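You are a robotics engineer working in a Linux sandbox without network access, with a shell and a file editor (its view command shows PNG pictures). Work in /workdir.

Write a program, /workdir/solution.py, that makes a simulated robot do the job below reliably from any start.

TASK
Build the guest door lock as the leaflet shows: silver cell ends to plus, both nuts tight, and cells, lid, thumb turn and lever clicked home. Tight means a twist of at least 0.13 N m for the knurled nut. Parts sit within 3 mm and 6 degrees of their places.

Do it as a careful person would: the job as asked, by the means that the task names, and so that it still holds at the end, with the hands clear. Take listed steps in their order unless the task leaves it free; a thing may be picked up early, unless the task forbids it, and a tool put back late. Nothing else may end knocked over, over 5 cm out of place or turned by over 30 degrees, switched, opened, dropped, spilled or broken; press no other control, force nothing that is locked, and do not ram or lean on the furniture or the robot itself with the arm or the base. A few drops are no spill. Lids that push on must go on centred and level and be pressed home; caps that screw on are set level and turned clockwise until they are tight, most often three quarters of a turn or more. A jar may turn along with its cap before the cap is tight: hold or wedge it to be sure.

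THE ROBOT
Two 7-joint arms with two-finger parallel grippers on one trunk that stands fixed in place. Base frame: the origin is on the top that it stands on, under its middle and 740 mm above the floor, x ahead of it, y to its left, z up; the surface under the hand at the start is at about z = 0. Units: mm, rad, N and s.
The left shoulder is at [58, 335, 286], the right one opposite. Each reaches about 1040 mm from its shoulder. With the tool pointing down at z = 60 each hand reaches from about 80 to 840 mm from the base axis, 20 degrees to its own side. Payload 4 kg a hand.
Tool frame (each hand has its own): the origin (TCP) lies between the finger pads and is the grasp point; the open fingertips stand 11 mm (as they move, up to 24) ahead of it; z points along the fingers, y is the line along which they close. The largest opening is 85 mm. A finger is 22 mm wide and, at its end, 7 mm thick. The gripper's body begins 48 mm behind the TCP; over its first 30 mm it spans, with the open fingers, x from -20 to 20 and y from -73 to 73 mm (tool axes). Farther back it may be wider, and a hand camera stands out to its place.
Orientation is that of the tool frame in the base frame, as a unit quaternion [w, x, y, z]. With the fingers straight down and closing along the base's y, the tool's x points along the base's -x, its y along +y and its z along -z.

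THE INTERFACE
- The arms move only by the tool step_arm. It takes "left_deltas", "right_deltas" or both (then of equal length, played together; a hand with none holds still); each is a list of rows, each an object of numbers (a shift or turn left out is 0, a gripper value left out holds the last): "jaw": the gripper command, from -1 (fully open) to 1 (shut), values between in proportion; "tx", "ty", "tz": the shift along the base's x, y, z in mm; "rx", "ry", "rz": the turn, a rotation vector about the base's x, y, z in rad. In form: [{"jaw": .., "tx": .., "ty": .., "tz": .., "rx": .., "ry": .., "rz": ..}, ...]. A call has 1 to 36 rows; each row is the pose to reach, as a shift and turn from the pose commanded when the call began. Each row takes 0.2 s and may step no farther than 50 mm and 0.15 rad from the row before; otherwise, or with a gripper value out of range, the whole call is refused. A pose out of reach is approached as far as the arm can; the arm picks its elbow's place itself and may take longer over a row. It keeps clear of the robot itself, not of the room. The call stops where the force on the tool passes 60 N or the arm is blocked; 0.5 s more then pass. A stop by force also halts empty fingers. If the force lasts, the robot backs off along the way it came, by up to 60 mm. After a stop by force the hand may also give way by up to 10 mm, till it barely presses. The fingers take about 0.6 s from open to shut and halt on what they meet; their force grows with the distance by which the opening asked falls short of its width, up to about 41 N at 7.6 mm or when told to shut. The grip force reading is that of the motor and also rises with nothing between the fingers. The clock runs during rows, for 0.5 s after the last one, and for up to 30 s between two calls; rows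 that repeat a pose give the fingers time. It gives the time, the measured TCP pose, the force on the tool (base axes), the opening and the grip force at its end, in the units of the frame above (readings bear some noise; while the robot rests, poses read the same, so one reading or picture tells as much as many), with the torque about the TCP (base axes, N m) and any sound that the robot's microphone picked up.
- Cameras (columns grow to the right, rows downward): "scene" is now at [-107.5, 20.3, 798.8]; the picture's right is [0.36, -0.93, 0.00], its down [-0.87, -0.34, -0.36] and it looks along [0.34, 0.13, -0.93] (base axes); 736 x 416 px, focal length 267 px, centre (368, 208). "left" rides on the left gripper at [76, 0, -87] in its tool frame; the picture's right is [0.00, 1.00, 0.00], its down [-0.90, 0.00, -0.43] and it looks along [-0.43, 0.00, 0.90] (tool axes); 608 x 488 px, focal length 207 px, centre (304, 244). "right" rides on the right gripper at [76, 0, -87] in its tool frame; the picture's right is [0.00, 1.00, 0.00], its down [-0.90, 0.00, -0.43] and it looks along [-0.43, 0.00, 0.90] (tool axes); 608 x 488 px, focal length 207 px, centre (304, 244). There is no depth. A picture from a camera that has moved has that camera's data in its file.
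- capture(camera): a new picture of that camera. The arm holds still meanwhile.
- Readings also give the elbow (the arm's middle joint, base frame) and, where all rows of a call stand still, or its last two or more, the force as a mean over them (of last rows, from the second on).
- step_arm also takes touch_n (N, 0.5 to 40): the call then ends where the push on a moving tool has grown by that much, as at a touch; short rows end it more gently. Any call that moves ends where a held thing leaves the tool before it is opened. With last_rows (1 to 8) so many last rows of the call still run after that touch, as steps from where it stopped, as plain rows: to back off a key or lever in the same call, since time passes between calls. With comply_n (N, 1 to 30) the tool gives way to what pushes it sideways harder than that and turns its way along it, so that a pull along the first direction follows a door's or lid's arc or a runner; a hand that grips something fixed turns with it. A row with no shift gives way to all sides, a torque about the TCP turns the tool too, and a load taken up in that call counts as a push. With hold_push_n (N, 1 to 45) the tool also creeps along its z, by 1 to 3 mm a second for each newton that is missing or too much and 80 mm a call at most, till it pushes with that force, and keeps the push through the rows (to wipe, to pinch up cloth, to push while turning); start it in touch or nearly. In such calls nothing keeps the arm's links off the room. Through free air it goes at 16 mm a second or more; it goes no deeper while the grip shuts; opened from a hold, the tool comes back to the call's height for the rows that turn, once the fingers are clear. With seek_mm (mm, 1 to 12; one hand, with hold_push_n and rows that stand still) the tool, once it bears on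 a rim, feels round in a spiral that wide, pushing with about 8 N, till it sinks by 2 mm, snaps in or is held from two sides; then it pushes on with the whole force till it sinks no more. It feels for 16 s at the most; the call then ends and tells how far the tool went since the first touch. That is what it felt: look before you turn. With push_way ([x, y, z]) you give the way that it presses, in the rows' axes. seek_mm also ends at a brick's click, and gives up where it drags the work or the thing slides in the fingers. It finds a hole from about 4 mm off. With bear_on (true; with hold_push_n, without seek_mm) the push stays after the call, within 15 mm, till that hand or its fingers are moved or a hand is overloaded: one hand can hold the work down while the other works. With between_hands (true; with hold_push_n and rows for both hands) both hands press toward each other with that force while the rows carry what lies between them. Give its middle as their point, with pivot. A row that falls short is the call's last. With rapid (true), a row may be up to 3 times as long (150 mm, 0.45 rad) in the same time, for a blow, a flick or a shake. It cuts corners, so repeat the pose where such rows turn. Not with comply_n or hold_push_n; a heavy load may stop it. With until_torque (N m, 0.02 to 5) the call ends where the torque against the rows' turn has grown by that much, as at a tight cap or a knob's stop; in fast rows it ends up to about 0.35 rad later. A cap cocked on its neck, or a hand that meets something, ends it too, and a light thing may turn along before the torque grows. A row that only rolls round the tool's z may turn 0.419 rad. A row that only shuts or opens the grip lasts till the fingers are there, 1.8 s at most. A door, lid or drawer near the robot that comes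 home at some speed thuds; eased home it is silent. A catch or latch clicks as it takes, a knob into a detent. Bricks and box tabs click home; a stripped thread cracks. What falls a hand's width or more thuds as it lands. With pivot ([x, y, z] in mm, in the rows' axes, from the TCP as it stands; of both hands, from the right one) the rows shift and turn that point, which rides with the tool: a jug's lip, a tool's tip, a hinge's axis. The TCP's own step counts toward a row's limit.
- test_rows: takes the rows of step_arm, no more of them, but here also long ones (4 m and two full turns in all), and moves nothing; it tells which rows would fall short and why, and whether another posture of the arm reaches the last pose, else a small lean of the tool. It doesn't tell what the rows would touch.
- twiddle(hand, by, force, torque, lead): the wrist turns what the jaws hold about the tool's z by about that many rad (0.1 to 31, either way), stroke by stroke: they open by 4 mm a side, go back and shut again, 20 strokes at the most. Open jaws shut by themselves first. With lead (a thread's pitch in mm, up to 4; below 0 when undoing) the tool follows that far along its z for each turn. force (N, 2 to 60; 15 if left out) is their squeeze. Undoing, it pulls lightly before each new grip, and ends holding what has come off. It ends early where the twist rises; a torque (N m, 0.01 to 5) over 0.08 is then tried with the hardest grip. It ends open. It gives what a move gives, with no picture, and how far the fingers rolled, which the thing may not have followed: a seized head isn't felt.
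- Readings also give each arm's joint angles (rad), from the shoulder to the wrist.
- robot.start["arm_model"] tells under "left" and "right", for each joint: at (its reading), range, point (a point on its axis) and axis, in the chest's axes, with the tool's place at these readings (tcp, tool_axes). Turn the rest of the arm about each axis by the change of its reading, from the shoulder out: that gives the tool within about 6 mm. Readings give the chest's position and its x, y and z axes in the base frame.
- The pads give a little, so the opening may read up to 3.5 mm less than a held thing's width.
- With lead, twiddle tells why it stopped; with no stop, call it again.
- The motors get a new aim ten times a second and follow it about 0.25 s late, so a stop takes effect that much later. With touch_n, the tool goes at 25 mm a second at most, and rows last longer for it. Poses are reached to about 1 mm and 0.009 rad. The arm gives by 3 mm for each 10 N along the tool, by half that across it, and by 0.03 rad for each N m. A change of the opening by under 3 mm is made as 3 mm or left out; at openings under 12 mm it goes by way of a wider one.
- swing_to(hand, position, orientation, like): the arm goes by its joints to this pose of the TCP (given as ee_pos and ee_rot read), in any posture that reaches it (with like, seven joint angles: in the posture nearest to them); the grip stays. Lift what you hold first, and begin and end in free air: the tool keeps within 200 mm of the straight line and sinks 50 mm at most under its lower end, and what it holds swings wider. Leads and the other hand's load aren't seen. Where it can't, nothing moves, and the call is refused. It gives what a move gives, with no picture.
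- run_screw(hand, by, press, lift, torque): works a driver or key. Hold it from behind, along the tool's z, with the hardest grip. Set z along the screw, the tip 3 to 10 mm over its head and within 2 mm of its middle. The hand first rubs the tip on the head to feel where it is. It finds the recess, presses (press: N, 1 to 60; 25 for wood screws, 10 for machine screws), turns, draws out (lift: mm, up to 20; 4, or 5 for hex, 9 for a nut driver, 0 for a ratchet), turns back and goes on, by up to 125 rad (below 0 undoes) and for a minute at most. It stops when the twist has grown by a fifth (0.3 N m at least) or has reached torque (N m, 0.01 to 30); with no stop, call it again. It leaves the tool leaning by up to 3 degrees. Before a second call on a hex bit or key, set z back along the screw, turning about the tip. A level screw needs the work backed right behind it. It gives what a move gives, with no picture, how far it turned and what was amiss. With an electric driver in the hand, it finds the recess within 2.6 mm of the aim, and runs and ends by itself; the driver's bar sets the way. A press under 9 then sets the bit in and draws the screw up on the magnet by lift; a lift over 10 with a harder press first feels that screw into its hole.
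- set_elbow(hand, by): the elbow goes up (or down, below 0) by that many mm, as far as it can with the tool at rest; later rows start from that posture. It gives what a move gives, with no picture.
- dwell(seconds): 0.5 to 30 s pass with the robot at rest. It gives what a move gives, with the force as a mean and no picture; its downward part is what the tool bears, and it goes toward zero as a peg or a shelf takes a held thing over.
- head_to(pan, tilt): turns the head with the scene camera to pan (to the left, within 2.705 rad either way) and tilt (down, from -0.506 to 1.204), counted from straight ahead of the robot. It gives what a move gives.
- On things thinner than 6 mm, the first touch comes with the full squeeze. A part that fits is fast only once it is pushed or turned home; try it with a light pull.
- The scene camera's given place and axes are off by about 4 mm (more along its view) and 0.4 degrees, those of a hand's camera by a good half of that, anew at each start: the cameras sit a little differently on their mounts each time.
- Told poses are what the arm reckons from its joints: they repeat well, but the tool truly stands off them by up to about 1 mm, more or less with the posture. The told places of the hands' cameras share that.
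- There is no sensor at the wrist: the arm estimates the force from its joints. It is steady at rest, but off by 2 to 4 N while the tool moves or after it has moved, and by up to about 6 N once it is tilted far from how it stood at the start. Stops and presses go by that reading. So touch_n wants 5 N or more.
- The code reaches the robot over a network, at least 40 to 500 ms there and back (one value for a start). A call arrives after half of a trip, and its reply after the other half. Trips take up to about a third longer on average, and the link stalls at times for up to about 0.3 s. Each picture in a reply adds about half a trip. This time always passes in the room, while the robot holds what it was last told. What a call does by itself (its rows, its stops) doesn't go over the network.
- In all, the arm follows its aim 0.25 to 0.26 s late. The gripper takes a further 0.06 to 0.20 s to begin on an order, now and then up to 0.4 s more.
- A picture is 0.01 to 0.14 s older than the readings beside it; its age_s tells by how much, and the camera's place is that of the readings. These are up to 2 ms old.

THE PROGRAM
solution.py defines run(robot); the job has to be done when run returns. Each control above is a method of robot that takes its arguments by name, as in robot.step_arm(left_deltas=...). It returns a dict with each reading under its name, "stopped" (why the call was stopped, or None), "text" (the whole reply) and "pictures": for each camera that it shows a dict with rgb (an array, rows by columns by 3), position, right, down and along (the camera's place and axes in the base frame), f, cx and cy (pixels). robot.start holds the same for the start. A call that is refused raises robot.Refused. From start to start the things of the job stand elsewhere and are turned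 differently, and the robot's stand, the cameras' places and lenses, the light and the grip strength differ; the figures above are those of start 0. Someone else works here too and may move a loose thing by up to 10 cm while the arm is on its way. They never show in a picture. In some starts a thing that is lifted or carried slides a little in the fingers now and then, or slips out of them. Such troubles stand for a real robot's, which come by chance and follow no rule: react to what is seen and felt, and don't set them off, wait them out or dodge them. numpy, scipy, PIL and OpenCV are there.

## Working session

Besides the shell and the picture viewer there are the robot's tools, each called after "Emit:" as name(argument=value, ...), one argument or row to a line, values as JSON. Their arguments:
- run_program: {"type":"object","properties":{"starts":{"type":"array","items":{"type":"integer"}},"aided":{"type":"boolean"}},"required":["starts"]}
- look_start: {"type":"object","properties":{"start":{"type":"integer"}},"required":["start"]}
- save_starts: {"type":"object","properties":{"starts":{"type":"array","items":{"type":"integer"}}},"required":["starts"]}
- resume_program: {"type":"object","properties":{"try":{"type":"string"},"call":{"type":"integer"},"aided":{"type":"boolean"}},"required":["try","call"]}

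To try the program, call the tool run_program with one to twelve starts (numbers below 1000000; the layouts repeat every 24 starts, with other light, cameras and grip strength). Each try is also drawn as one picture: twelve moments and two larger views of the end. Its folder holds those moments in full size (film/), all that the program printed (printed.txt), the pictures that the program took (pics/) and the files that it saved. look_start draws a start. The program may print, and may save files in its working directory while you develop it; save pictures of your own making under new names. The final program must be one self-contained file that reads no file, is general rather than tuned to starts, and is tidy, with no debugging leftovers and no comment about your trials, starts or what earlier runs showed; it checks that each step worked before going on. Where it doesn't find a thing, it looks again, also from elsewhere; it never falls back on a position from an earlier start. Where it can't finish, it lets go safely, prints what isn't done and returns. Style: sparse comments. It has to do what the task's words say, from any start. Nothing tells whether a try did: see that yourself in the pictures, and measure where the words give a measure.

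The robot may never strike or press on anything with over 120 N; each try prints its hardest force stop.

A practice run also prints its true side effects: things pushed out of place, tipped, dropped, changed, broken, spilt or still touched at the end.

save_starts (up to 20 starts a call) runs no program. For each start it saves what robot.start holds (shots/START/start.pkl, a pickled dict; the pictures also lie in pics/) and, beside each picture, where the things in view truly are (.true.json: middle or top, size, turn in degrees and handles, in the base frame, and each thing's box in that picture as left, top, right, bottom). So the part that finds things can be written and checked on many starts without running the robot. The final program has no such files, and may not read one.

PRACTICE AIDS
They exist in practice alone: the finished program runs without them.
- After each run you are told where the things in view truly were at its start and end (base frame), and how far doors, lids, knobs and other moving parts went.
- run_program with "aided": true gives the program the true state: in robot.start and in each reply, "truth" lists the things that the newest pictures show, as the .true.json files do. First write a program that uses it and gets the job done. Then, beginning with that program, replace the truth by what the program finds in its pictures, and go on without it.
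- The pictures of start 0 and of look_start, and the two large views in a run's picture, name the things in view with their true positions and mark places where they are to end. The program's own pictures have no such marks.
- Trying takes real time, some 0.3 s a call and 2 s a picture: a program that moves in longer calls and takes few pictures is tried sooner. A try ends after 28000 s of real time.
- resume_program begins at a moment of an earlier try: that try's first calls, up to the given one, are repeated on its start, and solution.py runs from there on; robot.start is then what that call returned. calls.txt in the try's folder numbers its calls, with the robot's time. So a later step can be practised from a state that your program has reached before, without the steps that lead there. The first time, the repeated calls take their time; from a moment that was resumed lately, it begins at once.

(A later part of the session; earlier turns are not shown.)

```bash
cd /workdir; cat runs/013_start9/printed.txt | cut -c1-250 | head -120; cat dev/lib.py dev/det.py dev/leaf.py
```

```text
None [294.3  -9.8 115.1]
the twist at the wrist rose to the torque asked for [294.5 -10.  113.2]
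[{'name': 'knurled nut', 'centre': [295.0, -10.0, 94.0], 'size': [18.0, 18.0, 14.0], 'yaw': 165.0, 'tilt': 0, 'foot_top_z': [87.0, 101.0]}]
plan nut detour right 10.8 lean 0.52 0.52 31.6 [  42.91 -429.79   28.96] [161.53  64.48  28.96]
take nut right support 0.53 [-1.08 -0.09  0.01 -0.    0.   -0.  ]
  at [ 0.3  -0.43 -0.44  0.   -0.   -0.  ] None
  width 16.8 17.6
plan nut direct right 1.1 lean 0.00 0.00 31.6 [157.5   57.5   27.05] [ 294.76 -166.01  113.76]
take nut right support 0.54 [-0.43 -0.85 -0.01  0.   -0.    0.  ]
  at [ 0.39 -0.17 -0.76  0.01 -0.   -0.  ] None
  width 18.0 17.6
  hand off [ 0.2   0.08 -0.03 -1.69 -0.68  0.38]
  in hand [-1.25  0.    0.75  0.02 -1.28  0.18] support 0.64
  over [-0.64  0.48 12.53]
  touch [-0.24 -0.12  4.03] [0.2 0.4 0.8]
  push [-0.24 -0.22  4.03] [-3.5 -0.3  9.5]
  twiddle [-0.84  0.48  2.03] None ['stops so far: 1, the hardest at 77 N', 'fingers rolled: 16.232', 'strokes: 6']
  twiddle [-0.74  0.28  0.73] None ['stops so far: 1, the hardest at 77 N', 'fingers rolled: 15.708', 'strokes: 6']
  twiddle [-0.94  0.38 -0.37] the twist at the wrist rose to the torque asked for ['fingers rolled: 5.847', 'strokes: 4', 'stopped: the twist at the wrist rose to the torque asked for']
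  hand off [ 0.2  -0.22  0.2  -1.25  1.09  1.7 ]
  seated [-0.59 -0.18 -0.88 -0.06  0.15 -0.  ] support 0.73
   [{'name': 'knurled nut', 'centre': [295.0, -166.0, 94.0], 'size': [18.0, 18.0, 14.0], 'yaw': -160.0, 'tilt': 0, 'foot_top_z': [87.0, 101.0]}]
plan lid direct left 2.5 lean 0.26 0.26 70 [ 110.95 -170.19   25.49] [ 294.74 -239.3    86.2 ]
take lid left support 0.91 [ 0.33  0.16  0.16  0.   -0.   -0.01]
  at [-0.17  0.02 -0.19 -0.   -0.    0.  ] None
  width 56.0 56
  hand off [0.11 0.02 0.26 0.87 0.   1.68]
  in hand [ 0.48  0.07  0.26 -0.    0.38 -0.28] support 0.81
  over [ 0.52 -0.22 25.77]
  touch [ 0.42 -0.02 25.27] [-1.6  1.4 -1.1]
  push [ 0.62 -0.82 22.57] [-1.8  1.2  7. ]
  click [ 0.42 -4.42  5.37] [-6.5  8.4 29. ]
  hand off [-0.03  0.05  0.58  1.01 -1.09 -1.24]
  seated [-0.52 -2.25  3.99  1.02  0.04  0.04] support 0.46
   [{'name': 'battery lid', 'centre': [293.0, -247.0, 80.0], 'size': [126.0, 56.0, 26.0], 'yaw': -90.0, 'tilt': 8, 'foot_top_z': [61.0, 99.0]}]
plan thumb turn direct right 2.0 lean 0.00 0.00 26.2 [ 479.   -654.     32.64] [294.79 -93.01 119.35]
take thumb turn right support 0.82 [-1.12 -0.43 -0.03  0.    0.   -0.01]
  at [ 0.21  0.12  0.71  0.   -0.   -0.  ] None
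  width 12.0 12.2
  hand off [-0.59 -0.08 -0.08 -0.34 -0.76 -0.18]
  in hand [-0.09 -0.09 -0.49 -0.04 -1.84 -0.04] support 0.58
  over [ 0.44 -0.04 17.04]
  touch [0.04 0.46 2.74] [-0.1  1.9  2.4]
  push [-0.06  0.36  2.24] [0.2 2.5 9.5]
  click [0.04 0.76 1.04] [-5.  -0.6 30.4]
  hand off [-0.47  0.02  0.22  1.14 -0.07  0.08]
  seated [-0.19  0.03 -1.94 -0.05  0.21  0.35] support 0.65
   [{'name': 'thumb turn', 'centre': [295.0, -92.0, 98.0], 'size': [34.0, 24.0, 22.0], 'yaw': 90.0, 'tilt': 0, 'foot_top_z': [87.0, 109.0]}]
plan lever handover left 6.4 lean 0.04 0.26 26.5 [ 433.29 -116.75   30.51] [290.9  -49.01 134.28]
take lever left support 0.66 [ 0.17  0.87 -0.37  0.03  0.    0.  ]
  at [-0.11 -0.1   0.16 -0.   -0.   -0.01] None
  width 13.2 12.5
  in hand [-0.55 -0.12 -0.14 -0.01 -0.68 -0.14] support 0.64
  seen by taker [-0.83  1.01 -2.05 -0.   -0.02  0.02] 0.7066205724806583
  width 26.0 25.6
  hand off [ 0.26 -0.26  0.03 -1.49 -1.32  2.01]
  in hand [ 0.59 -0.08 -1.12 -0.06  0.3   0.26] support 0.46
  over [-0.4   0.04 31.21]
  touch [0.7  0.44 1.61] [ 0.4  2.  -0.1]
  push [0.7  0.44 1.11] [1.2 2.  6.5]
  click [-0.1   0.74 -0.19] [-3.2 -2.5 28. ]
  hand off [ 0.35 -0.35  0.07 -0.87 -1.4   0.3 ]
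  seated [-0.55  0.26 -0.64 -0.05 -0.11  0.9 ] support 0.50
   [{'name': 'door lever', 'centre': [346.0, -47.0, 110.0], 'size': [26.0, 128.0, 46.0], 'yaw': -89.0, 'tilt': 0, 'foot_top_z': [87.0, 133.0]}]
real 375 s, cpu 21 s
import glob, sys, pickle, json
sys.path.insert(0,'/workdir/dev')
for _f in sorted(glob.glob('/workdir/src/*.py')):
    exec(compile(open(_f).read(),_f,'exec'))
from show import mont, save
trace=print
Lookout.log=[]
np.set_printoptions(precision=2,suppress=True,linewidth=170)
def quat(q,p):
    T=np.eye(4); T[:3,:3]=Rotation.from_quat([*q[1:],q[0]]).as_matrix(); T[:3,3]=p; return T
class FakeArm:
    def __init__(s): s.camera=SimpleNamespace(pose=MOUNT.copy()); s.opening=85.1
    mount=property(lambda s:s.camera.pose,lambda s,v:setattr(s.camera,'pose',v))
def overlay(view,things,others=None,X=None,r=None,out=500,gamma=1):
    if X is None: X=things[0].middle; r=r or things[0].shape.radius*1.15
    uv,z=view.project(X); k=out/(2*r*view.f/z)
    M=np.array([[k,0,out/2-k*uv[0]],[0,k,out/2-k*uv[1]]])
    im=cv2.warpAffine((255*(view.rgb/255)**gamma).astype('u1'),M,(out,out),flags=cv2.INTER_CUBIC)
    for t in things:
        o=Outline(t,view,others if others is not None else things)
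        if not len(o.points): continue
        p=view.project(apply(t.pose,o.points))[0]@M[:,:2].T+M[:,2]
        for q,w in zip(p,o.weight): cv2.circle(im,(int(q[0]*8),int(q[1]*8)),7,(255,0,255) if w>.3 else (0,255,255),-1,cv2.LINE_AA,3)
    return im
def metrology(thing,views,others=[],free=True,cam=False,fingers=0,sig=1.0,lock=(),reaches=(5,4,3,2,2,1.5,1.5,1.5,1.5),vs=(.3,.001),pose_sig=(50,50,1e-3,1e-5,1e-5,1)):
    """fit pose, solids' spans, camera mount and small per-view offsets"""
    sh=thing.shape; n=len(sh.solids); lo0,hi0=sh.lo.copy(),sh.hi.copy(); arm=views[0].arm
    base=[v.hand.pose.copy() for v in views]; pose0=thing.pose.copy()
    N=12+6*n+6*len(views)
    for it,reach in enumerate(reaches):
        sh=thing.shape; H=np.zeros((N,N)); g=np.zeros(N); rs=[]
        for vi,v in enumerate(views):
            o=Outline(thing,v,others)
            if len(o.points)<3: continue
            X,off,cl,gain=o.measure(reach); w=o.weight*cl*robust(off,reach)/.3**2
            J=np.zeros((len(X),N)); J[:,:6]=jacobian(thing.pose,X,gain); J[:,6:12]=-jacobian(v.pose,X,gain)
            J[:,12+6*n+6*vi:18+6*n+6*vi]=-jacobian(v.hand.pose,X,gain)
            u=(o.points-sh.lo[o.solid])/(sh.hi-sh.lo)[o.solid]; gl=gain@thing.pose[:3,:3]
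            for k in range(3):
                J[np.arange(len(X)),12+6*o.solid+k]=gl[:,k]*(1-u[:,k]); J[np.arange(len(X)),15+6*o.solid+k]=gl[:,k]*u[:,k]
            H+=J.T@(J*w[:,None]); g+=J.T@(w*off); rs.append(np.sqrt((w*off**2).sum()/w.sum()))
        s=sig if free and it>=2 else 1e-4
        S=np.r_[pose_sig,np.array([3,3,3,.006,.006,.006])*(1 if cam else 1e-5),np.full(6*n,s),np.tile(np.repeat(vs,3),len(views))]
        for i,k in lock: S[12+6*i+k]=1e-4
        x=np.r_[untwist(inv(pose0)@thing.pose),untwist(inv(MOUNT)@arm.mount)*cam,np.c_[sh.lo-lo0,sh.hi-hi0].ravel(),np.ravel([untwist(inv(b)@v.hand.pose) for b,v in zip(base,views)])]
        H+=np.diag(1/S**2); g-=x/S**2
        def tie(d):
            r=np.zeros(N)
            for k,c in d.items(): r[k]=c
            H[:]+=np.outer(r,r)*1e6
        for i,so in enumerate(sh.solids):
            b=12+6*i
            for k in range(3):
                if so.hi[k]-so.lo[k]<.1: tie({b+k:1,b+3+k:-1})
            if so.axis is not None:
                u,v=(so.axis+1)%3,(so.axis+2)%3; tie({b+u:1,b+3+u:-1,b+v:-1,b+3+v:1})
        zs=[(12+6*i+2+3*e,(lo0,hi0)[e][i,2]) for i in range(n) for e in (0,1)]
        for (a,za),(b,zb) in itertools.combinations(zs,2):
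            if abs(za-zb)<1e-6: tie({a:1,b:-1})
        if fingers:
            for v in views:
                o=Outline(v.hand,v,[]); X,off,cl,gain=o.measure(reach); w=o.weight*cl*robust(off,reach)/.3**2*fingers
                J=-jacobian(v.pose,X,gain); H[6:12,6:12]+=J.T@(J*w[:,None]); g[6:12]+=J.T@(w*off)
        d=np.linalg.solve(H,g)
        thing.pose=thing.pose@twist(d[:6]); arm.mount=arm.mount@twist(d[6:12])
        thing.shape=Shape([so._replace(lo=so.lo+d[12+6*i:15+6*i],hi=so.hi+d[15+6*i:18+6*i]) for i,so in enumerate(sh.solids)],sh.spacing)
        for vi,v in enumerate(views): v.hand.pose=v.hand.pose@twist(d[12+6*n+6*vi:18+6*n+6*vi])
    print(thing.kind,'pose',thing.pose[:3,3],np.degrees(rotvec(thing.pose)),'rms',np.array(rs))
    if cam: print('mount',untwist(inv(MOUNT)@arm.mount)*[1,1,1,1e3,1e3,1e3])
    if free:
        for so in thing.shape.solids:
            if so.trust: print('  %-6s'%so.stuff,'c',(so.lo+so.hi)[:2]/2,'half',(so.hi-so.lo)[:2]/2,'z',np.r_[so.lo[2],so.hi[2]])
    return np.array([untwist(inv(b)@v.hand.pose)*[1,1,1,1e3,1e3,1e3] for b,v in zip(base,views)])
def load5():
    L=pickle.load(open('/workdir/runs/005_start0/log.pkl','rb')); arms={'left':FakeArm(),'right':FakeArm()}; V=[]
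    for l in L:
        a=arms[l['h']]; a.tool=quat(l['rot'],l['pos']); V.append(View(l['pic'],a))
    return V,arms
from show import grid
def orth(v,T,z,w,h,k,gamma=1):
    X,Y=np.meshgrid((np.arange(int(w*k))+.5)/k-w/2,h/2-(np.arange(int(h*k))+.5)/k)
    uv=v.project(apply(T,np.stack([X,Y,X*0+z],-1)))[0].astype('f4')
    return grid((255*(cv2.remap(v.rgb,uv[...,0],uv[...,1],cv2.INTER_CUBIC).clip(0,255)/255)**gamma).astype('u1'),w,h,k,5 if w<90 else 10)
def deg(x,y,a,z=0): return flat(x,y,z,radians(a))
def stack(rows):
    rows=[np.hstack([cv2.copyMakeBorder(i,0,max(j.shape[0] for j in r)-i.shape[0],0,4,0) for i in r]) for r in rows]
    w=max(r.shape[1] for r in rows); return np.vstack([cv2.copyMakeBorder(r,0,4,0,w-r.shape[1],0) for r in rows])
def load(run):
    D=pickle.load(open(f'/workdir/runs/{run}/log.pkl','rb')); arms={'left':FakeArm(),'right':FakeArm()}; V=[]
    for l in D['log']:
        h=l['h']; a=arms.get(h)
        if a: a.tool=quat(l['last'][h+'_ee_rot'],l['last'][h+'_ee_pos']); a.opening=l['last'][h+'_opening']; a.side=h
        v=View(l['pic'],a); v.tag=l['tag']; v.truth=l['truth']; v.h=h; v.n=l['n']; V.append(v)
    return V,arms,D
def u8(v): return v.rgb.clip(0,255).astype('u1')
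from lib import *
import io,contextlib,os
DOORS={0:(295,50),1:(295,-50),2:(295,-350),3:(295,-50),4:(245,0),5:(245,-200),6:(295,-250),7:(245,-100),8:(245,-300),9:(295,-150),10:(295,-350),11:(295,-250)}
exec(open('/workdir/dev/aid.py').read().split('def _find_door')[0])
def views_of(b,L):
    V=[]
    for l in L:
        a=[a for a in b.arms if a.side==l['h']]; b.reading=l['last']
        v=View(l['pic'],b,a[0] if a else None); v.truth=l['truth']; v.tag=l['tag']; V.append(v)
    return V
def surveyed(run):
    D=pickle.load(open(f'/workdir/runs/{run}/log.pkl','rb')); b=Job(SimpleNamespace(start=D['start'])); s=int(run.split('start')[1])%24
    L=D['log'][:1]+[l for l in D['log'][:18] if l['h']!='scene'][:16]; V=views_of(b,L); b.scene=V[0]; V=V[1:]
    c=f'/workdir/runs/{run}/cal.pkl'
    if os.path.exists(c):
        d,cams,hands=pickle.load(open(c,'rb')); b.door=Thing('door',d)
        for a,p in zip(b.arms,cams): a.camera.pose=p
        for v,p in zip(V,hands): v.hand.pose=p
    else:
        b.door=Thing('door',deg(*DOORS[s],-90)); b.calibrate(V)
        pickle.dump((b.door.pose,[a.camera.pose for a in b.arms],[v.hand.pose for v in V]),open(c,'wb'))
    seen=[]
    for l in L[::-1]:
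        for t in l['truth'] or []:
            if not any(u['name']==t['name'] and (t['name'] not in('lock cell','knurled nut') or norm(np.subtract(u['centre'],t['centre']))<10) for u in seen): seen.append(t)
    b.truth=seen
    return b,V
def true_things(run,b,V):
    c=f'/workdir/runs/{run}/true.pkl'
    if os.path.exists(c): return sum([[Thing('rest',p)] if k=='cell rest' else [Thing('rest',p@turn(z=pi/2)),Thing('prop',p@turn(z=pi/2)@STANDS['prop'][1])] if k=='lever rest' else [Thing(k,p)] for k,p in pickle.load(open(c,'rb'))],[])
    T=[th for th in (from_truth(t,V) for t in b.truth if t['name']!='leaflet') if th]
    for t in T:
        if t.kind=='lever rest': t.pose=t.pose@turn(z=0)
        vs=sorted(V,key=lambda v:norm(v.pose[:3,3]-t.middle))[:5]
        k=.15 if t.kind=='lever' else .002
        fit([t],vs,T+[b.door],[play(t,shift(*t.middle),(1,1,.3 if k<.1 else 3),(k,k,.02))])
    pickle.dump([(t.kind,t.pose) for t in T],open(c,'wb')); return T
PAL=np.array([[200,230,255],[160,40,20],[230,140,60],[230,220,0],[0,200,0],[0,60,255],[255,0,0],[120,120,120],[-40,-40,-40],[-80,-80,-80],[100,100,100]],float)
def lookim(C): return cv2.resize(np.uint8((C.looks@PAL).clip(0,255).reshape(*C.size[::-1],3)),tuple(C.view.size),interpolation=0)
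def crop(view,im,X,r,out=240):
    uv,z=view.project(X); k=out/(2*r*view.f/z)
    return cv2.warpAffine(im,np.array([[k,0,out/2-k*uv[0]],[0,k,out/2-k*uv[1]]]),(out,out),flags=cv2.INTER_LINEAR)
def peek(s,kinds,n=3,found=False):
    run=f'016_start{s}' if s<48 else f'017_start{s}'; b,V=surveyed(run); T=true_things(run,b,V); C=b.canvases(V); R=[]
    F=[Thing(k,p) for k,p in pickle.load(open(f'/tmp/found_{s}.pkl','rb'))]
    for kind in kinds:
        kind,i=(kind,0) if isinstance(kind,str) else kind
        t=[u for u in T if u.kind==kind][i]; row=[]; r=t.shape.radius*1.3+20
        for c in best_of(t,C)[:n]: row+=[overlay(c.view,[u for u in F if u.kind==kind] if found else [],F,t.middle,r,240),crop(c.view,lookim(c),t.middle,r)]
        R.append(row)
    return R
def run_of(s): return s if '_' in str(s) else f'016_start{s}' if int(s)<48 else f'017_start{s}'
ALLS=[*range(24,36),48,49,50,51,52,53,54,56,57,58,59]
import numpy as np, cv2, json, glob
m=cv2.imread('/tmp/m.png')
def c(x0,y0,x1,y1,k=4): return cv2.resize(m[y0:y1,x0:x1],None,fx=k,fy=k,interpolation=cv2.INTER_CUBIC)
cv2.imwrite('/tmp/a.png',np.vstack([c(680,80,1180,215),c(1330,80,1830,215),c(660,205,1160,340)]))
cv2.imwrite('/tmp/b.png',np.vstack([c(1280,430,1780,575),c(640,800,1140,960),c(1780,800,2280,960)]))
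```

View /tmp/a.png

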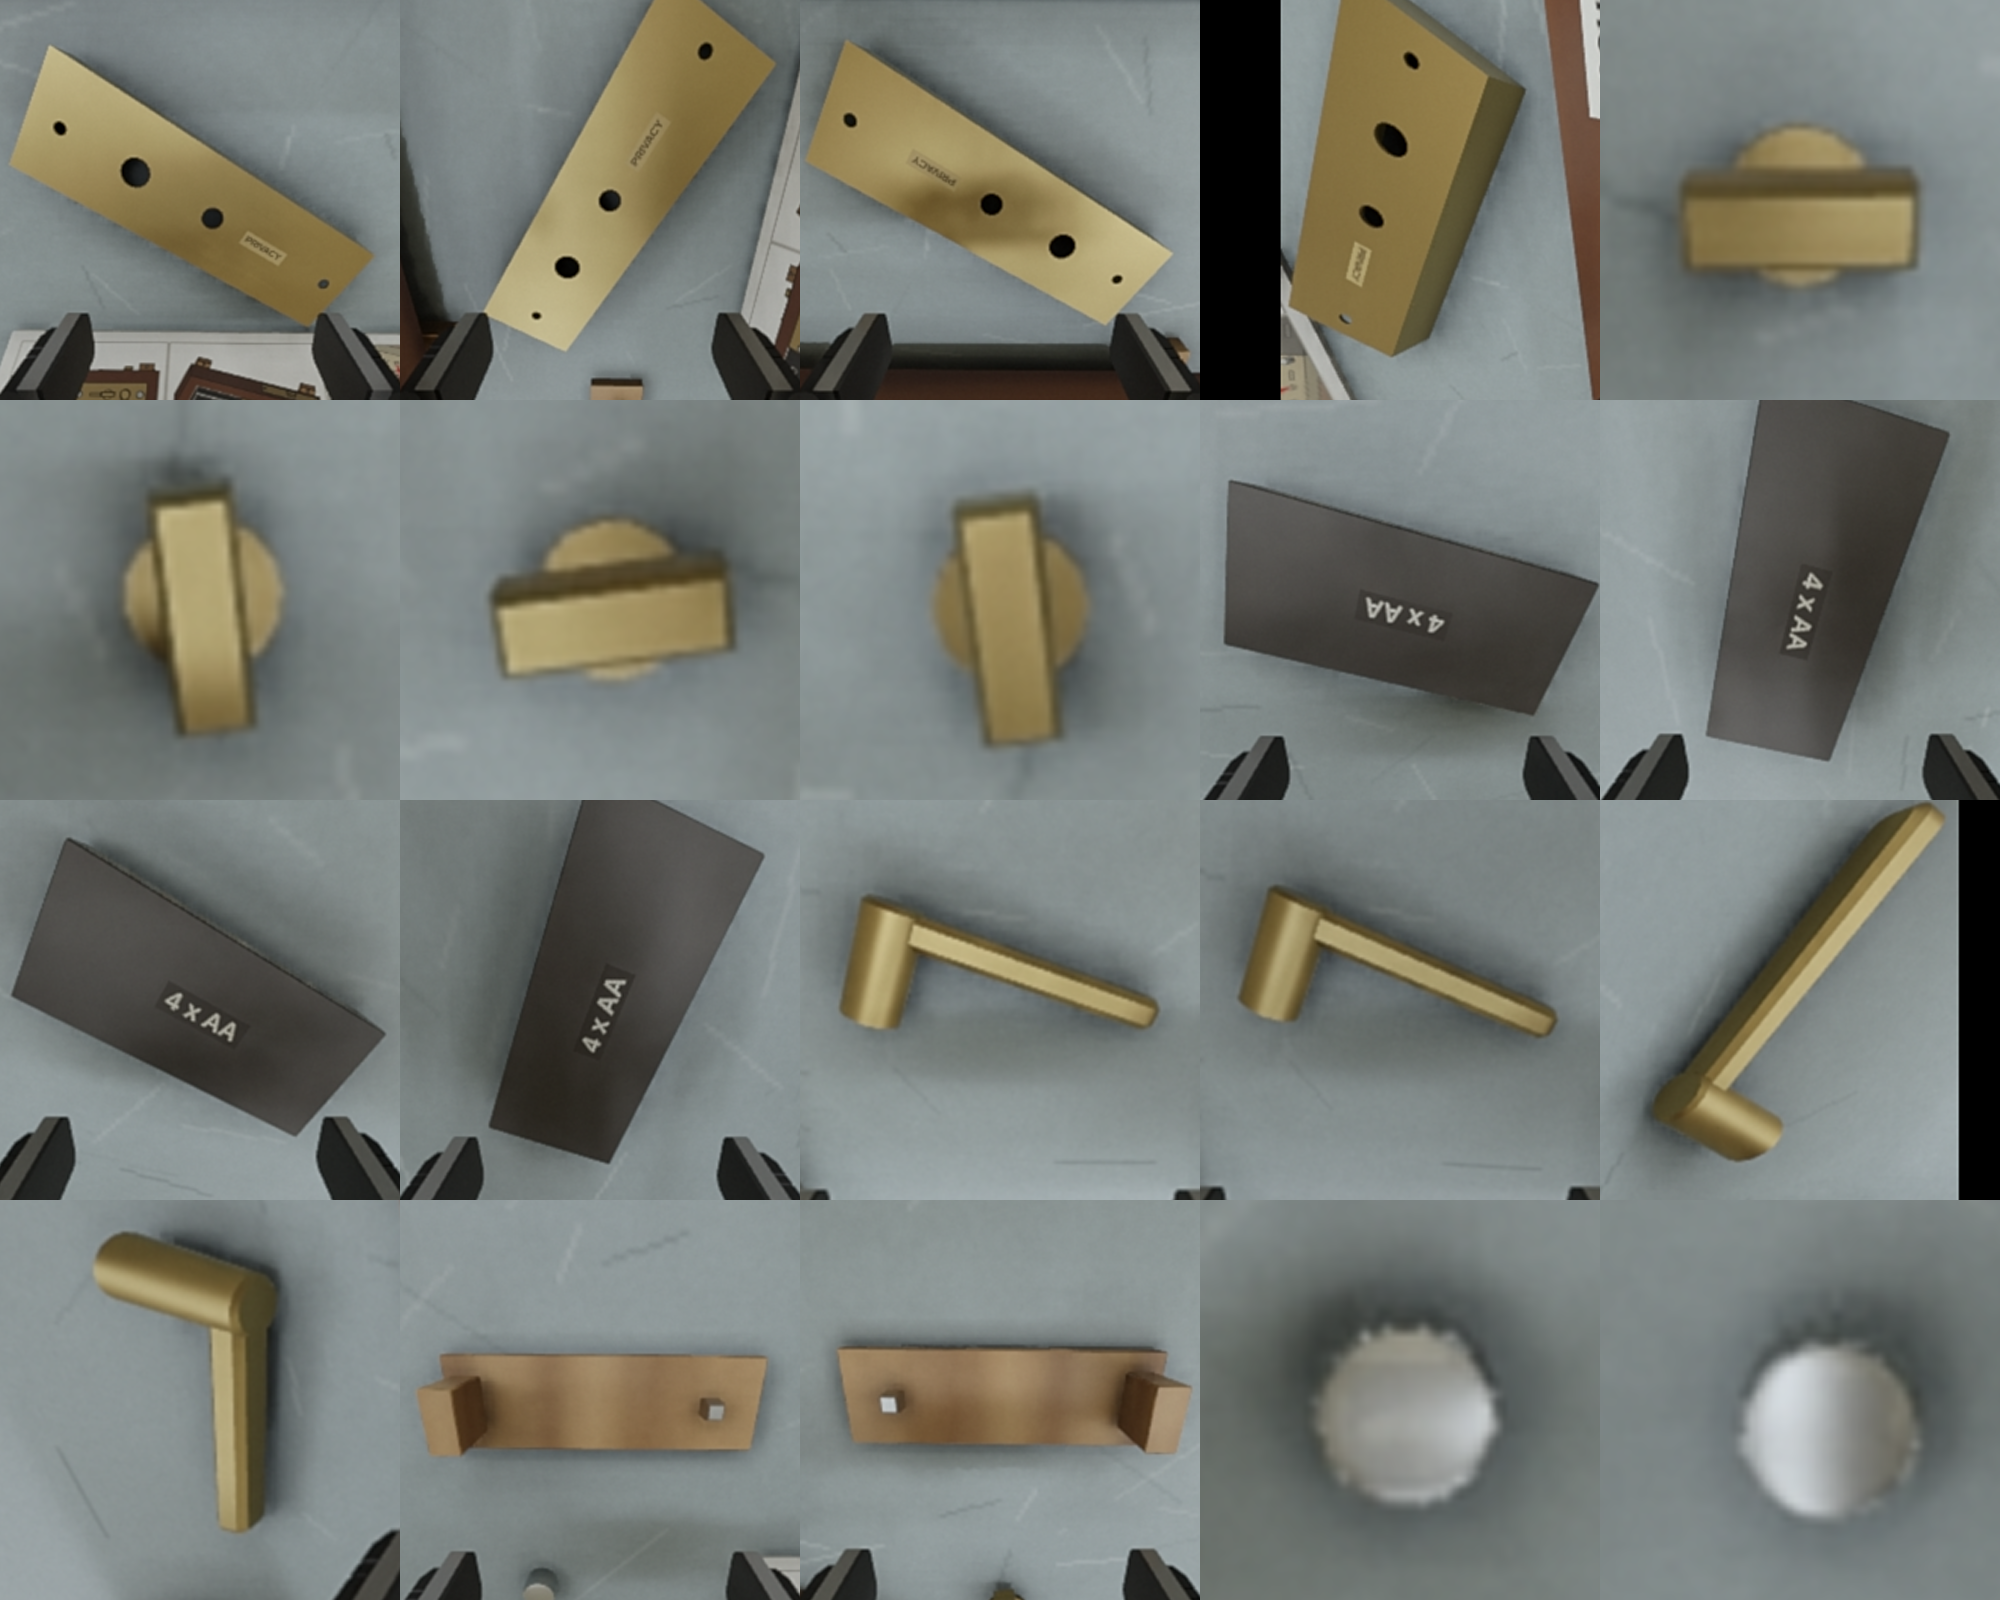

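View /tmp/b.png

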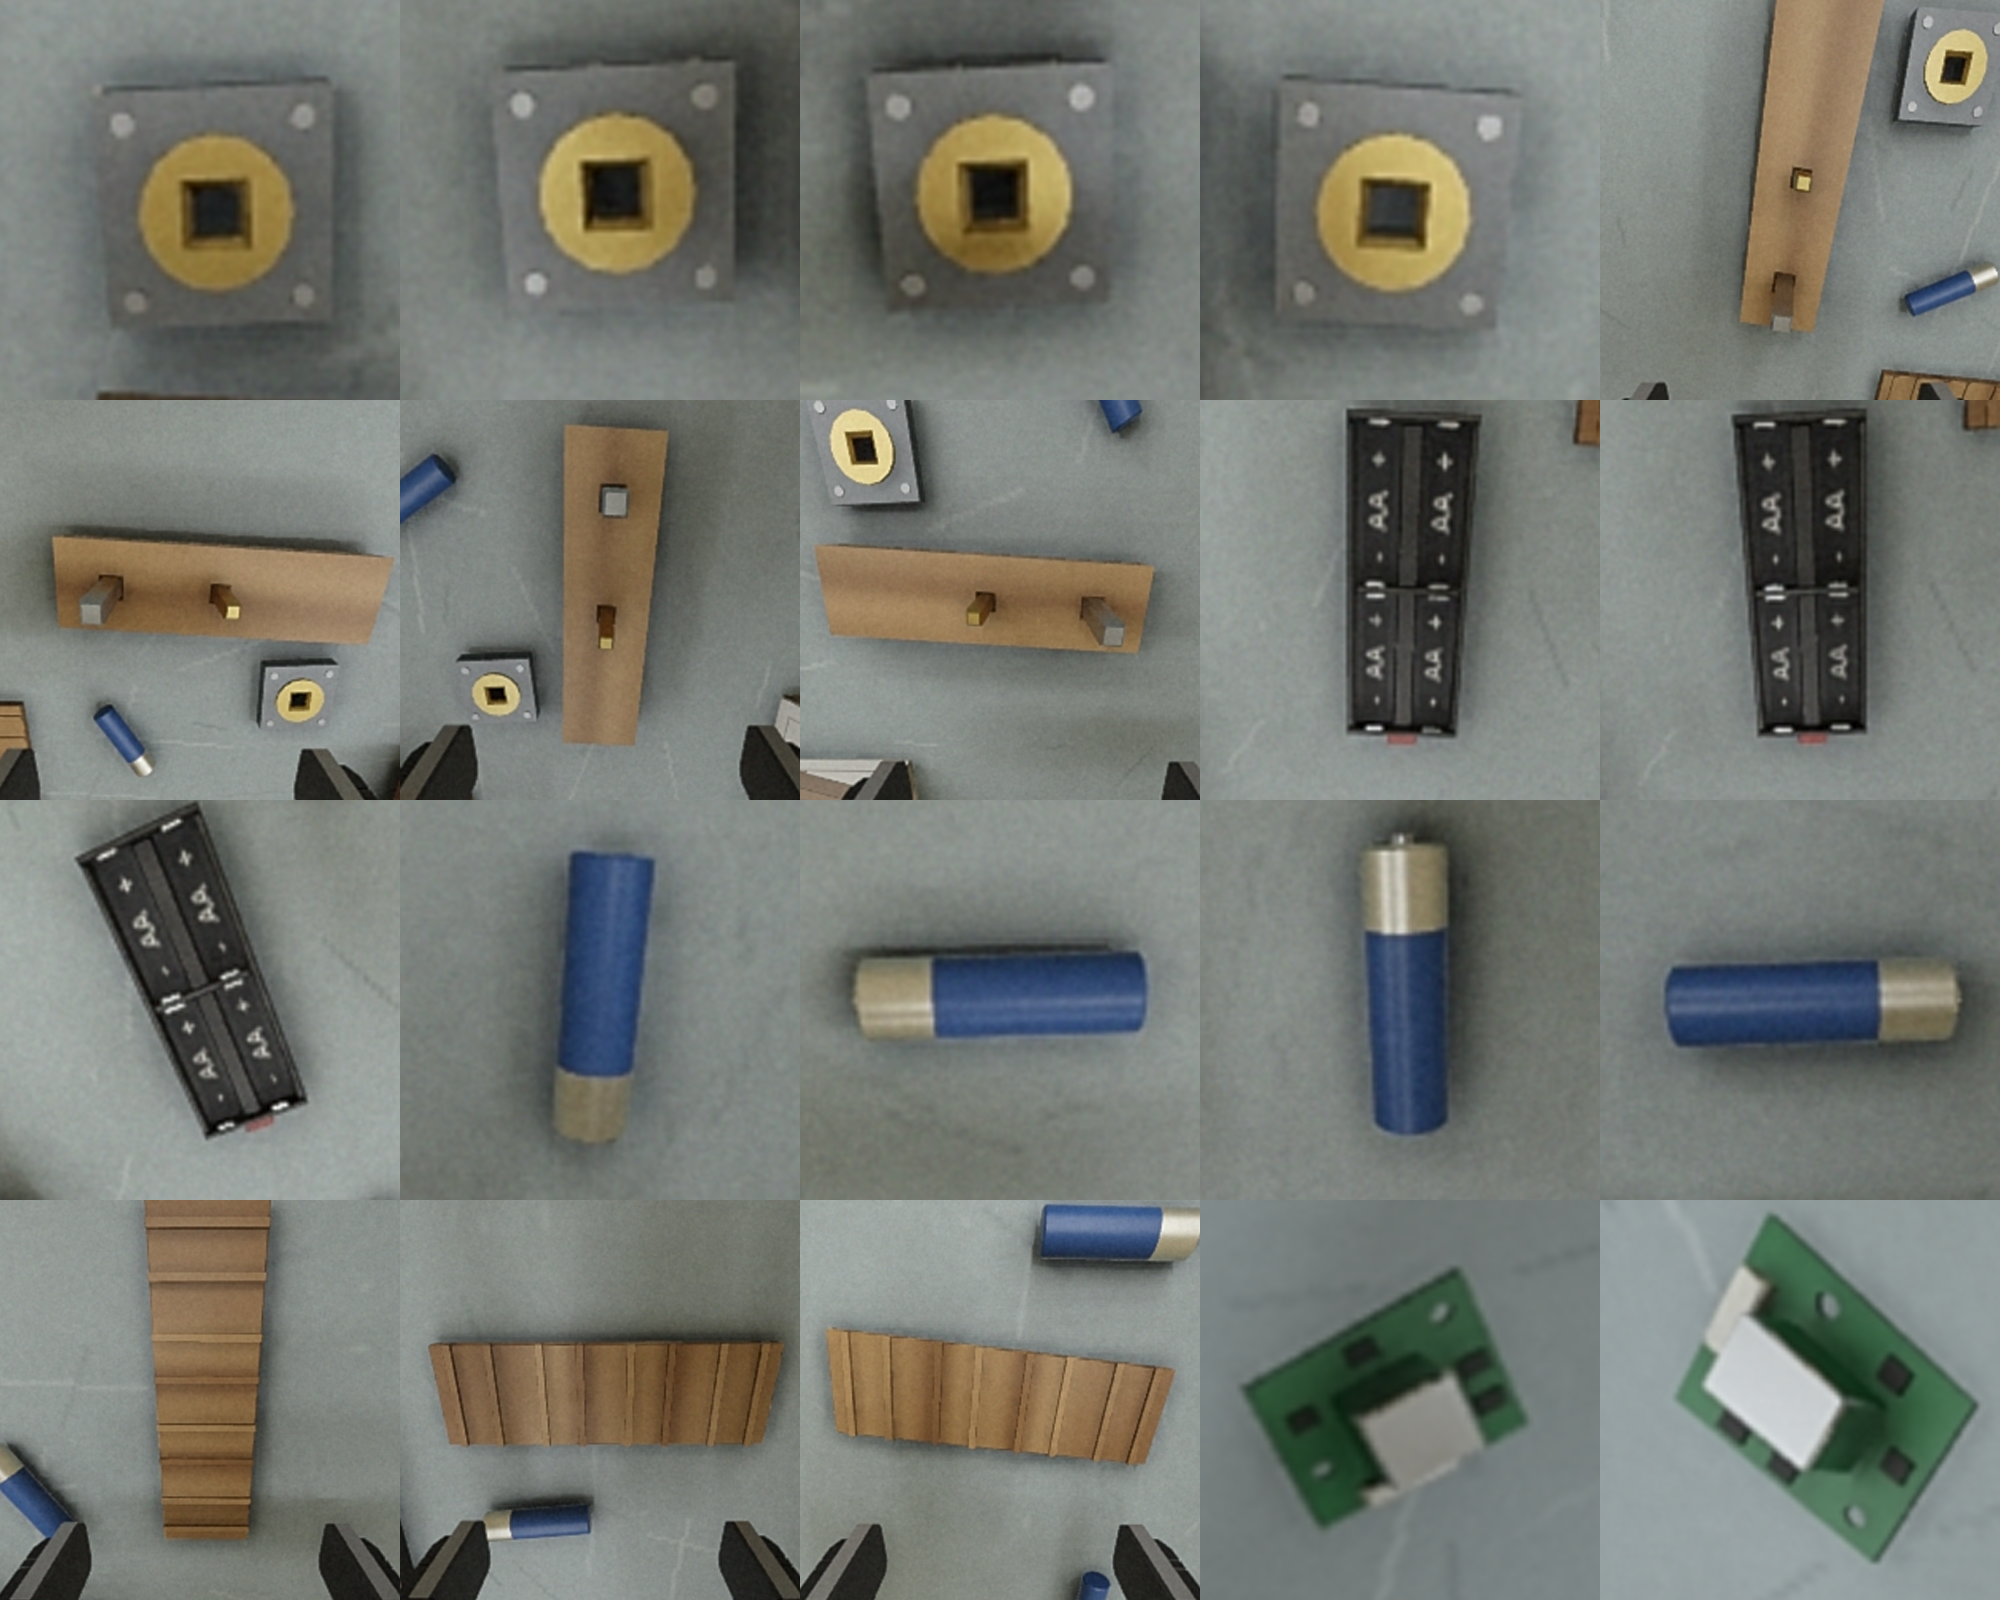

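```bash
cd /workdir; grep -n "77 N" runs/012_start9/trace.txt runs/013_start9/trace.txt runs/011_start9/trace.txt | head -3 | cut -c1-400; grep -n -i "force" runs/01[123]_start9/calls.txt | head -5 | cut -c1-300;  tail -5 runs/013_start9/calls.txt | cut -c1-300; cat runs/017_start48/printed.txt | cut -c1-300
```

```text
runs/013_start9/trace.txt:1:1 t691.0 step_ r  p[294.8, -10.5, 117.2] F[0.8, 1.4, 1.9] w25.6 g0.1 ey-18.1 stops so far: 1, the hardest at 77 N
runs/013_start9/trace.txt:2:2 t761.8 twidd r {'by': 30, 'force': 20, 'torque': 0.2, 'lead': 0.8} p[294.3, -9.8, 115.1] F[0.4, 1.1, 1.3] w25.6 g0.1 ey-39.1 stops so far: 1, the hardest at 77 N | fingers rolled: 15.708 | strokes: 6
runs/013_start9/trace.txt:4:3 t820.2 twidd r {'by': 30, 'force': 20, 'torque': 0.2, 'lead': 0.8} p[294.5, -10.0, 113.2] F[1.1, 1.5, 0.7] w25.6 g0.1 ey-148.2 stops so far: 1, the hardest at 77 N | fingers rolled: 7.871 | strokes: 6 | stopped: the twist at the wrist rose to the torque asked for
389 1257.5 s step_arm
390 1259.5 s step_arm
391 1260.9 s step_arm
392 1262.2 s step_arm
393 1262.4 s capture
door [295.36  49.84   0.63] -90.04832351538367 0.7843304365527173 [-0.17  1.16 -1.61 -0.74  5.43  0.36] [ 2.61  1.47  0.85 -0.41  1.31  0.78]
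real 129 s, cpu 17 s
```

```bash
cd /workdir; for r in 009_start0 010_start0 011_start9 012_start9; do echo == $r; grep -n -i "stops so far" runs/$r/trace.txt | head -2 | cut -c1-330; grep -n -i "stopped" runs/$r/trace.txt | grep -v -i "touch" | cut -c1-330 | head; done; grep -n -B8 -A3 "stops so far" runs/012_start9/trace.txt | head -24 | cut -c1-300
```

```text
== 009_start0
73:64 t161.8 swing l  p[329.3, 178.5, 210.9] F[1.0, 0.4, -1.2] w0.0 g30.7 ey308.0 stopped (left hand): the held thing left the tool; the commanded pose is now the measured one
== 010_start0
15:9 t176.2 swing l  p[332.4, 181.4, 211.3] F[1.4, -0.6, -0.6] w0.0 g31.2 ey306.9 heard: thud | stopped (left hand): the held thing left the tool; the commanded pose is now the measured one
16:## TROUBLE stopped (left hand): the held thing left the tool; the commanded pose is now the measured one
== 011_start9
229:155 t342.9 step_ r  p[387.5, 74.4, 96.8] F[0.3, 0.0, 0.4] w0.0 g32.7 ey-124.0 stopped in row 11 (right hand): the held thing left the tool; the commanded pose is now the measured one
== 012_start9
```

```bash
cd /workdir; grep -n -A42 "plan lid" runs/013_start9/trace.txt | cut -c1-260; cat runs/011_start9/printed.txt | cut -c1-200 | tail -42
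```

```text
65:## plan lid direct left 2.5 lean 0.26 0.26 70 [ 110.95 -170.19   25.49] [ 294.74 -239.3    86.2 ]
66-41 t1085.2 step_ r  p[293.9, -165.5, 209.9] F[0.3, 1.9, 0.0] w59.6 g0.1 ey-151.2 stops so far: 1, the hardest at 77 N
67-42 t1090.4 swing r  p[526.3, -235.1, 649.6] F[-0.1, 1.5, -0.4] w60.0 g0.1 ey-326.0 stops so far: 1, the hardest at 77 N
68-43 t1094.4 swing l  p[111.0, -169.6, 209.2] F[-1.0, -0.1, -2.2] w60.8 g0.0 ey175.9 stops so far: 1, the hardest at 77 N
69-44 t1096.3 step_ l  p[111.0, -170.5, 71.5] F[-1.9, 0.5, -1.9] w70.8 g0.1 ey89.0 stops so far: 1, the hardest at 77 N
70-45 capture left #5
71-## take lid left support 0.91 [ 0.33  0.16  0.16  0.   -0.   -0.01]
72-46 t1097.9 step_ l  p[111.1, -170.6, 47.3] F[-1.5, 0.8, -2.4] w70.8 g0.0 ey71.9 stops so far: 1, the hardest at 77 N
73-47 t1099.8 step_ l {'touch_n': 9} p[111.1, -170.3, 25.8] F[-1.9, 0.0, -1.4] w70.8 g0.1 ey57.1 stops so far: 1, the hardest at 77 N
74-##   at [-0.17  0.02 -0.19 -0.   -0.    0.  ] None
75-48 t1102.0 step_ l  p[111.4, -170.6, 26.2] F[-2.3, 0.1, -2.0] w56.0 g40.9 ey57.0 stops so far: 1, the hardest at 77 N
76-##   width 56.0 56
77-49 t1106.3 step_ l  p[294.3, -239.8, 122.3] F[-2.4, 1.2, -3.7] w56.0 g40.7 ey86.0 stops so far: 1, the hardest at 77 N
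78-50 capture left #6
79-##   hand off [0.11 0.02 0.26 0.87 0.   1.68]
80-##   in hand [ 0.48  0.07  0.26 -0.    0.38 -0.28] support 0.81
81-51 t1108.2 step_ l  p[295.3, -239.0, 112.9] F[-2.9, 0.7, -0.1] w56.0 g40.5 ey82.9 stops so far: 1, the hardest at 77 N
82-##   over [ 0.52 -0.22 25.77]
83-52 t1109.7 step_ l {'touch_n': 6} p[295.2, -238.8, 112.4] F[-1.6, 1.4, -1.1] w56.0 g40.3 ey81.0 stops so far: 1, the hardest at 77 N | stopped in row 3 (left hand): the force on the tool changed by as much as was asked; the commanded pose now lies on the ro
84-##   touch [ 0.42 -0.02 25.27] [-1.6  1.4 -1.1]
85-53 t1111.4 step_ l {'hold_push_n': 10, 'push_way': [np.float64(-0.0), np.float64(-0.0), np.float64(-1.0)]} p[295.4, -239.6, 109.7] F[-1.8, 1.2, 7.0] w56.0 g40.7 ey79.9 stops so far: 1, the hardest at 77 N
86-##   push [ 0.62 -0.82 22.57] [-1.8  1.2  7. ]
87-54 t1114.2 step_ l {'hold_push_n': 30, 'push_way': [np.float64(-0.0), np.float64(-0.0), np.float64(-1.0)]} p[295.2, -243.2, 92.5] F[-6.5, 8.4, 29.0] w56.0 g40.5 ey77.9 stops so far: 1, the hardest at 77 N
88-##   click [ 0.42 -4.42  5.37] [-6.5  8.4 29. ]
89-55 t1116.7 step_ l  p[294.8, -243.6, 93.0] F[-2.2, 1.0, -3.1] w60.8 g0.0 ey77.9 stops so far: 1, the hardest at 77 N
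90-56 t1118.0 step_ l  p[295.4, -237.9, 87.8] F[-1.5, 0.8, -2.4] w60.8 g0.1 ey75.1 stops so far: 1, the hardest at 77 N
91-57 t1119.4 step_ l  p[294.5, -239.0, 109.6] F[-1.5, 0.4, -2.0] w60.8 g0.1 ey82.1 stops so far: 1, the hardest at 77 N
92-58 capture left #7
93-##   hand off [-0.03  0.05  0.58  1.01 -1.09 -1.24]
94-##   seated [-0.52 -2.25  3.99  1.02  0.04  0.04] support 0.46
95-##    [{'name': 'battery lid', 'centre': [293.0, -247.0, 80.0], 'size': [126.0, 56.0, 26.0], 'yaw': -90.0, 'tilt': 8, 'foot_top_z': [61.0, 99.0]}]
96-== state 13 at call 58
97-## plan thumb turn direct right 2.0 lean 0.00 0.00 26.2 [ 479.   -654.     32.64] [294.79 -93.01 119.35]
98-59 t1121.7 step_ l  p[295.2, -238.4, 210.4] F[-1.8, 1.0, -2.5] w60.8 g0.1 ey116.0 stops so far: 1, the hardest at 77 N
99-60 t1124.8 swing l  p[526.0, 235.8, 649.5] F[-0.2, -1.4, -0.6] w60.8 g0.1 ey326.0 stops so far: 1, the hardest at 77 N
100-61 t1134.2 swing r  p[479.3, -654.3, 210.1] F[0.4, 0.8, 2.2] w59.6 g0.1 ey-484.2 stops so far: 1, the hardest at 77 N
101-62 t1136.2 step_ r  p[478.5, -653.7, 78.9] F[0.8, 1.2, 0.5] w25.6 g0.0 ey-513.0 stops so far: 1, the hardest at 77 N
102-63 capture right #8
103-## take thumb turn right support 0.82 [-1.12 -0.43 -0.03  0.    0.   -0.01]
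104-64 t1137.8 step_ r  p[479.9, -652.9, 52.2] F[1.3, 0.8, 0.8] w25.6 g0.1 ey-520.0 stops so far: 1, the hardest at 77 N
105-65 t1139.5 step_ r {'touch_n': 9} p[479.8, -652.9, 31.9] F[0.2, 1.0, 1.2] w25.6 g0.0 ey-527.1 stops so far: 1, the hardest at 77 N
106-##   at [ 0.21  0.12  0.71  0.   -0.   -0.  ] None
107-66 t1141.3 step_ r  p[479.7, -653.0, 32.8] F[1.3, 0.5, 2.6] w12.0 g40.5 ey-525.8 stops so far: 1, the hardest at 77 N
take spindle left support 0.56 [ 0.27 -0.03 -0.    0.    0.   -0.01]
  at [-0.01  0.15  0.3   0.   -0.    0.  ] None
  width 8.0 8
  hand off [-0.14  0.44  0.35  0.96 -1.86  0.33]
  in hand [-0.24  0.01  0.02  0.13 -0.61  0.  ] support 0.58
  over [ 0.14  0.27 41.11]
  touch [0.34 0.97 4.01] [ 0.4  0.2 -0.3]
  push [0.34 0.77 3.91] [-0.5  2.   8.4]
  hand off [ 0.05  0.16  0.59  2.13 -2.32  0.72]
  seated [ 0.34  0.46  0.11 -0.43  0.52  0.01] support 0.54
   [{'name': 'square spindle', 'centre': [295.0, -48.0, 80.0], 'size': [8.0, 8.0, 70.0], 'yaw': 0.0, 'tilt': 0, 'foot_top_z': [45.0, 115.0]}]
plan tailpiece left 0.0 lean 0.00 20 [443.   153.    68.62]
take tailpiece left support 0.53 [-0.09 -0.03  0.19  0.   -0.    0.  ]
  at [ 0.55 -0.28  0.41  0.   -0.   -0.  ] None
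  width 6.0 6
  hand off [-0.21  0.44  0.23  1.92 -1.16  0.61]
  in hand [ 0.61  0.    0.48 -0.06 -0.12 -0.01] support 0.73
  over [ 0.15 -0.33 23.47]
  touch [ 0.15  0.37 17.47] [-1.8  0.6  0. ]
  seek [-1.15  3.37  0.17] [-1.1 -0.7  1.1]
  push [-1.15  3.27  0.07] [-1.4  1.3  8.6]
  hand off [ 0.27  0.33  0.62  1.02 -0.59 -0.88]
  seated [-0.27  0.8  -0.21 -0.06 -0.49 -0.96] support 0.69
   [{'name': 'brass tailpiece', 'centre': [295.0, -92.0, 73.0], 'size': [6.0, 6.0, 56.0], 'yaw': 0.0, 'tilt': 0, 'foot_top_z': [45.0, 101.0]}]
plan holder right 2.3 lean 0.00 58 [161.36 206.11  27.21]
take holder right support 0.69 [ 0.56 -0.8   0.07 -0.   -0.    0.  ]
  at [ 0.23  0.31 -0.41  0.   -0.   -0.  ] None
  width 44.0 44
  hand off [ 0.25 -0.05  0.08 -0.62  0.97  0.06]
  in hand [-0.07 -0.    0.11  0.1   0.02  0.04] support 0.63
  over [-0.05  0.31  6.48]
  touch [0.35 0.11 0.28] [0.3 1.2 2.3]
  push [0.35 0.11 0.18] [-0.4  0.8  7.7]
  hand off [ 0.2  -0.22  0.26 -0.07 -0.82  1.08]
  seated [-0.14  0.12  0.26  0.33  0.07  0.26] support 0.67
   [{'name': 'cell holder', 'centre': [295.0, -240.0, 72.0], 'size': [118.0, 44.0, 14.0], 'yaw': -90.0, 'tilt': 0, 'foot_top_z': [65.0, 79.0]}]
plan cell right 0.8 lean 0.00 28 [355.   174.    28.61]
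take cell right support 0.65 [-1.13  0.17  0.01 -0.    0.    0.  ]
  at [ 0.27  0.63 -0.38 -0.   -0.   -0.  ] None
  width 13.6 14
TROUBLE the cell slipped out
real 215 s, cpu 22 s
```

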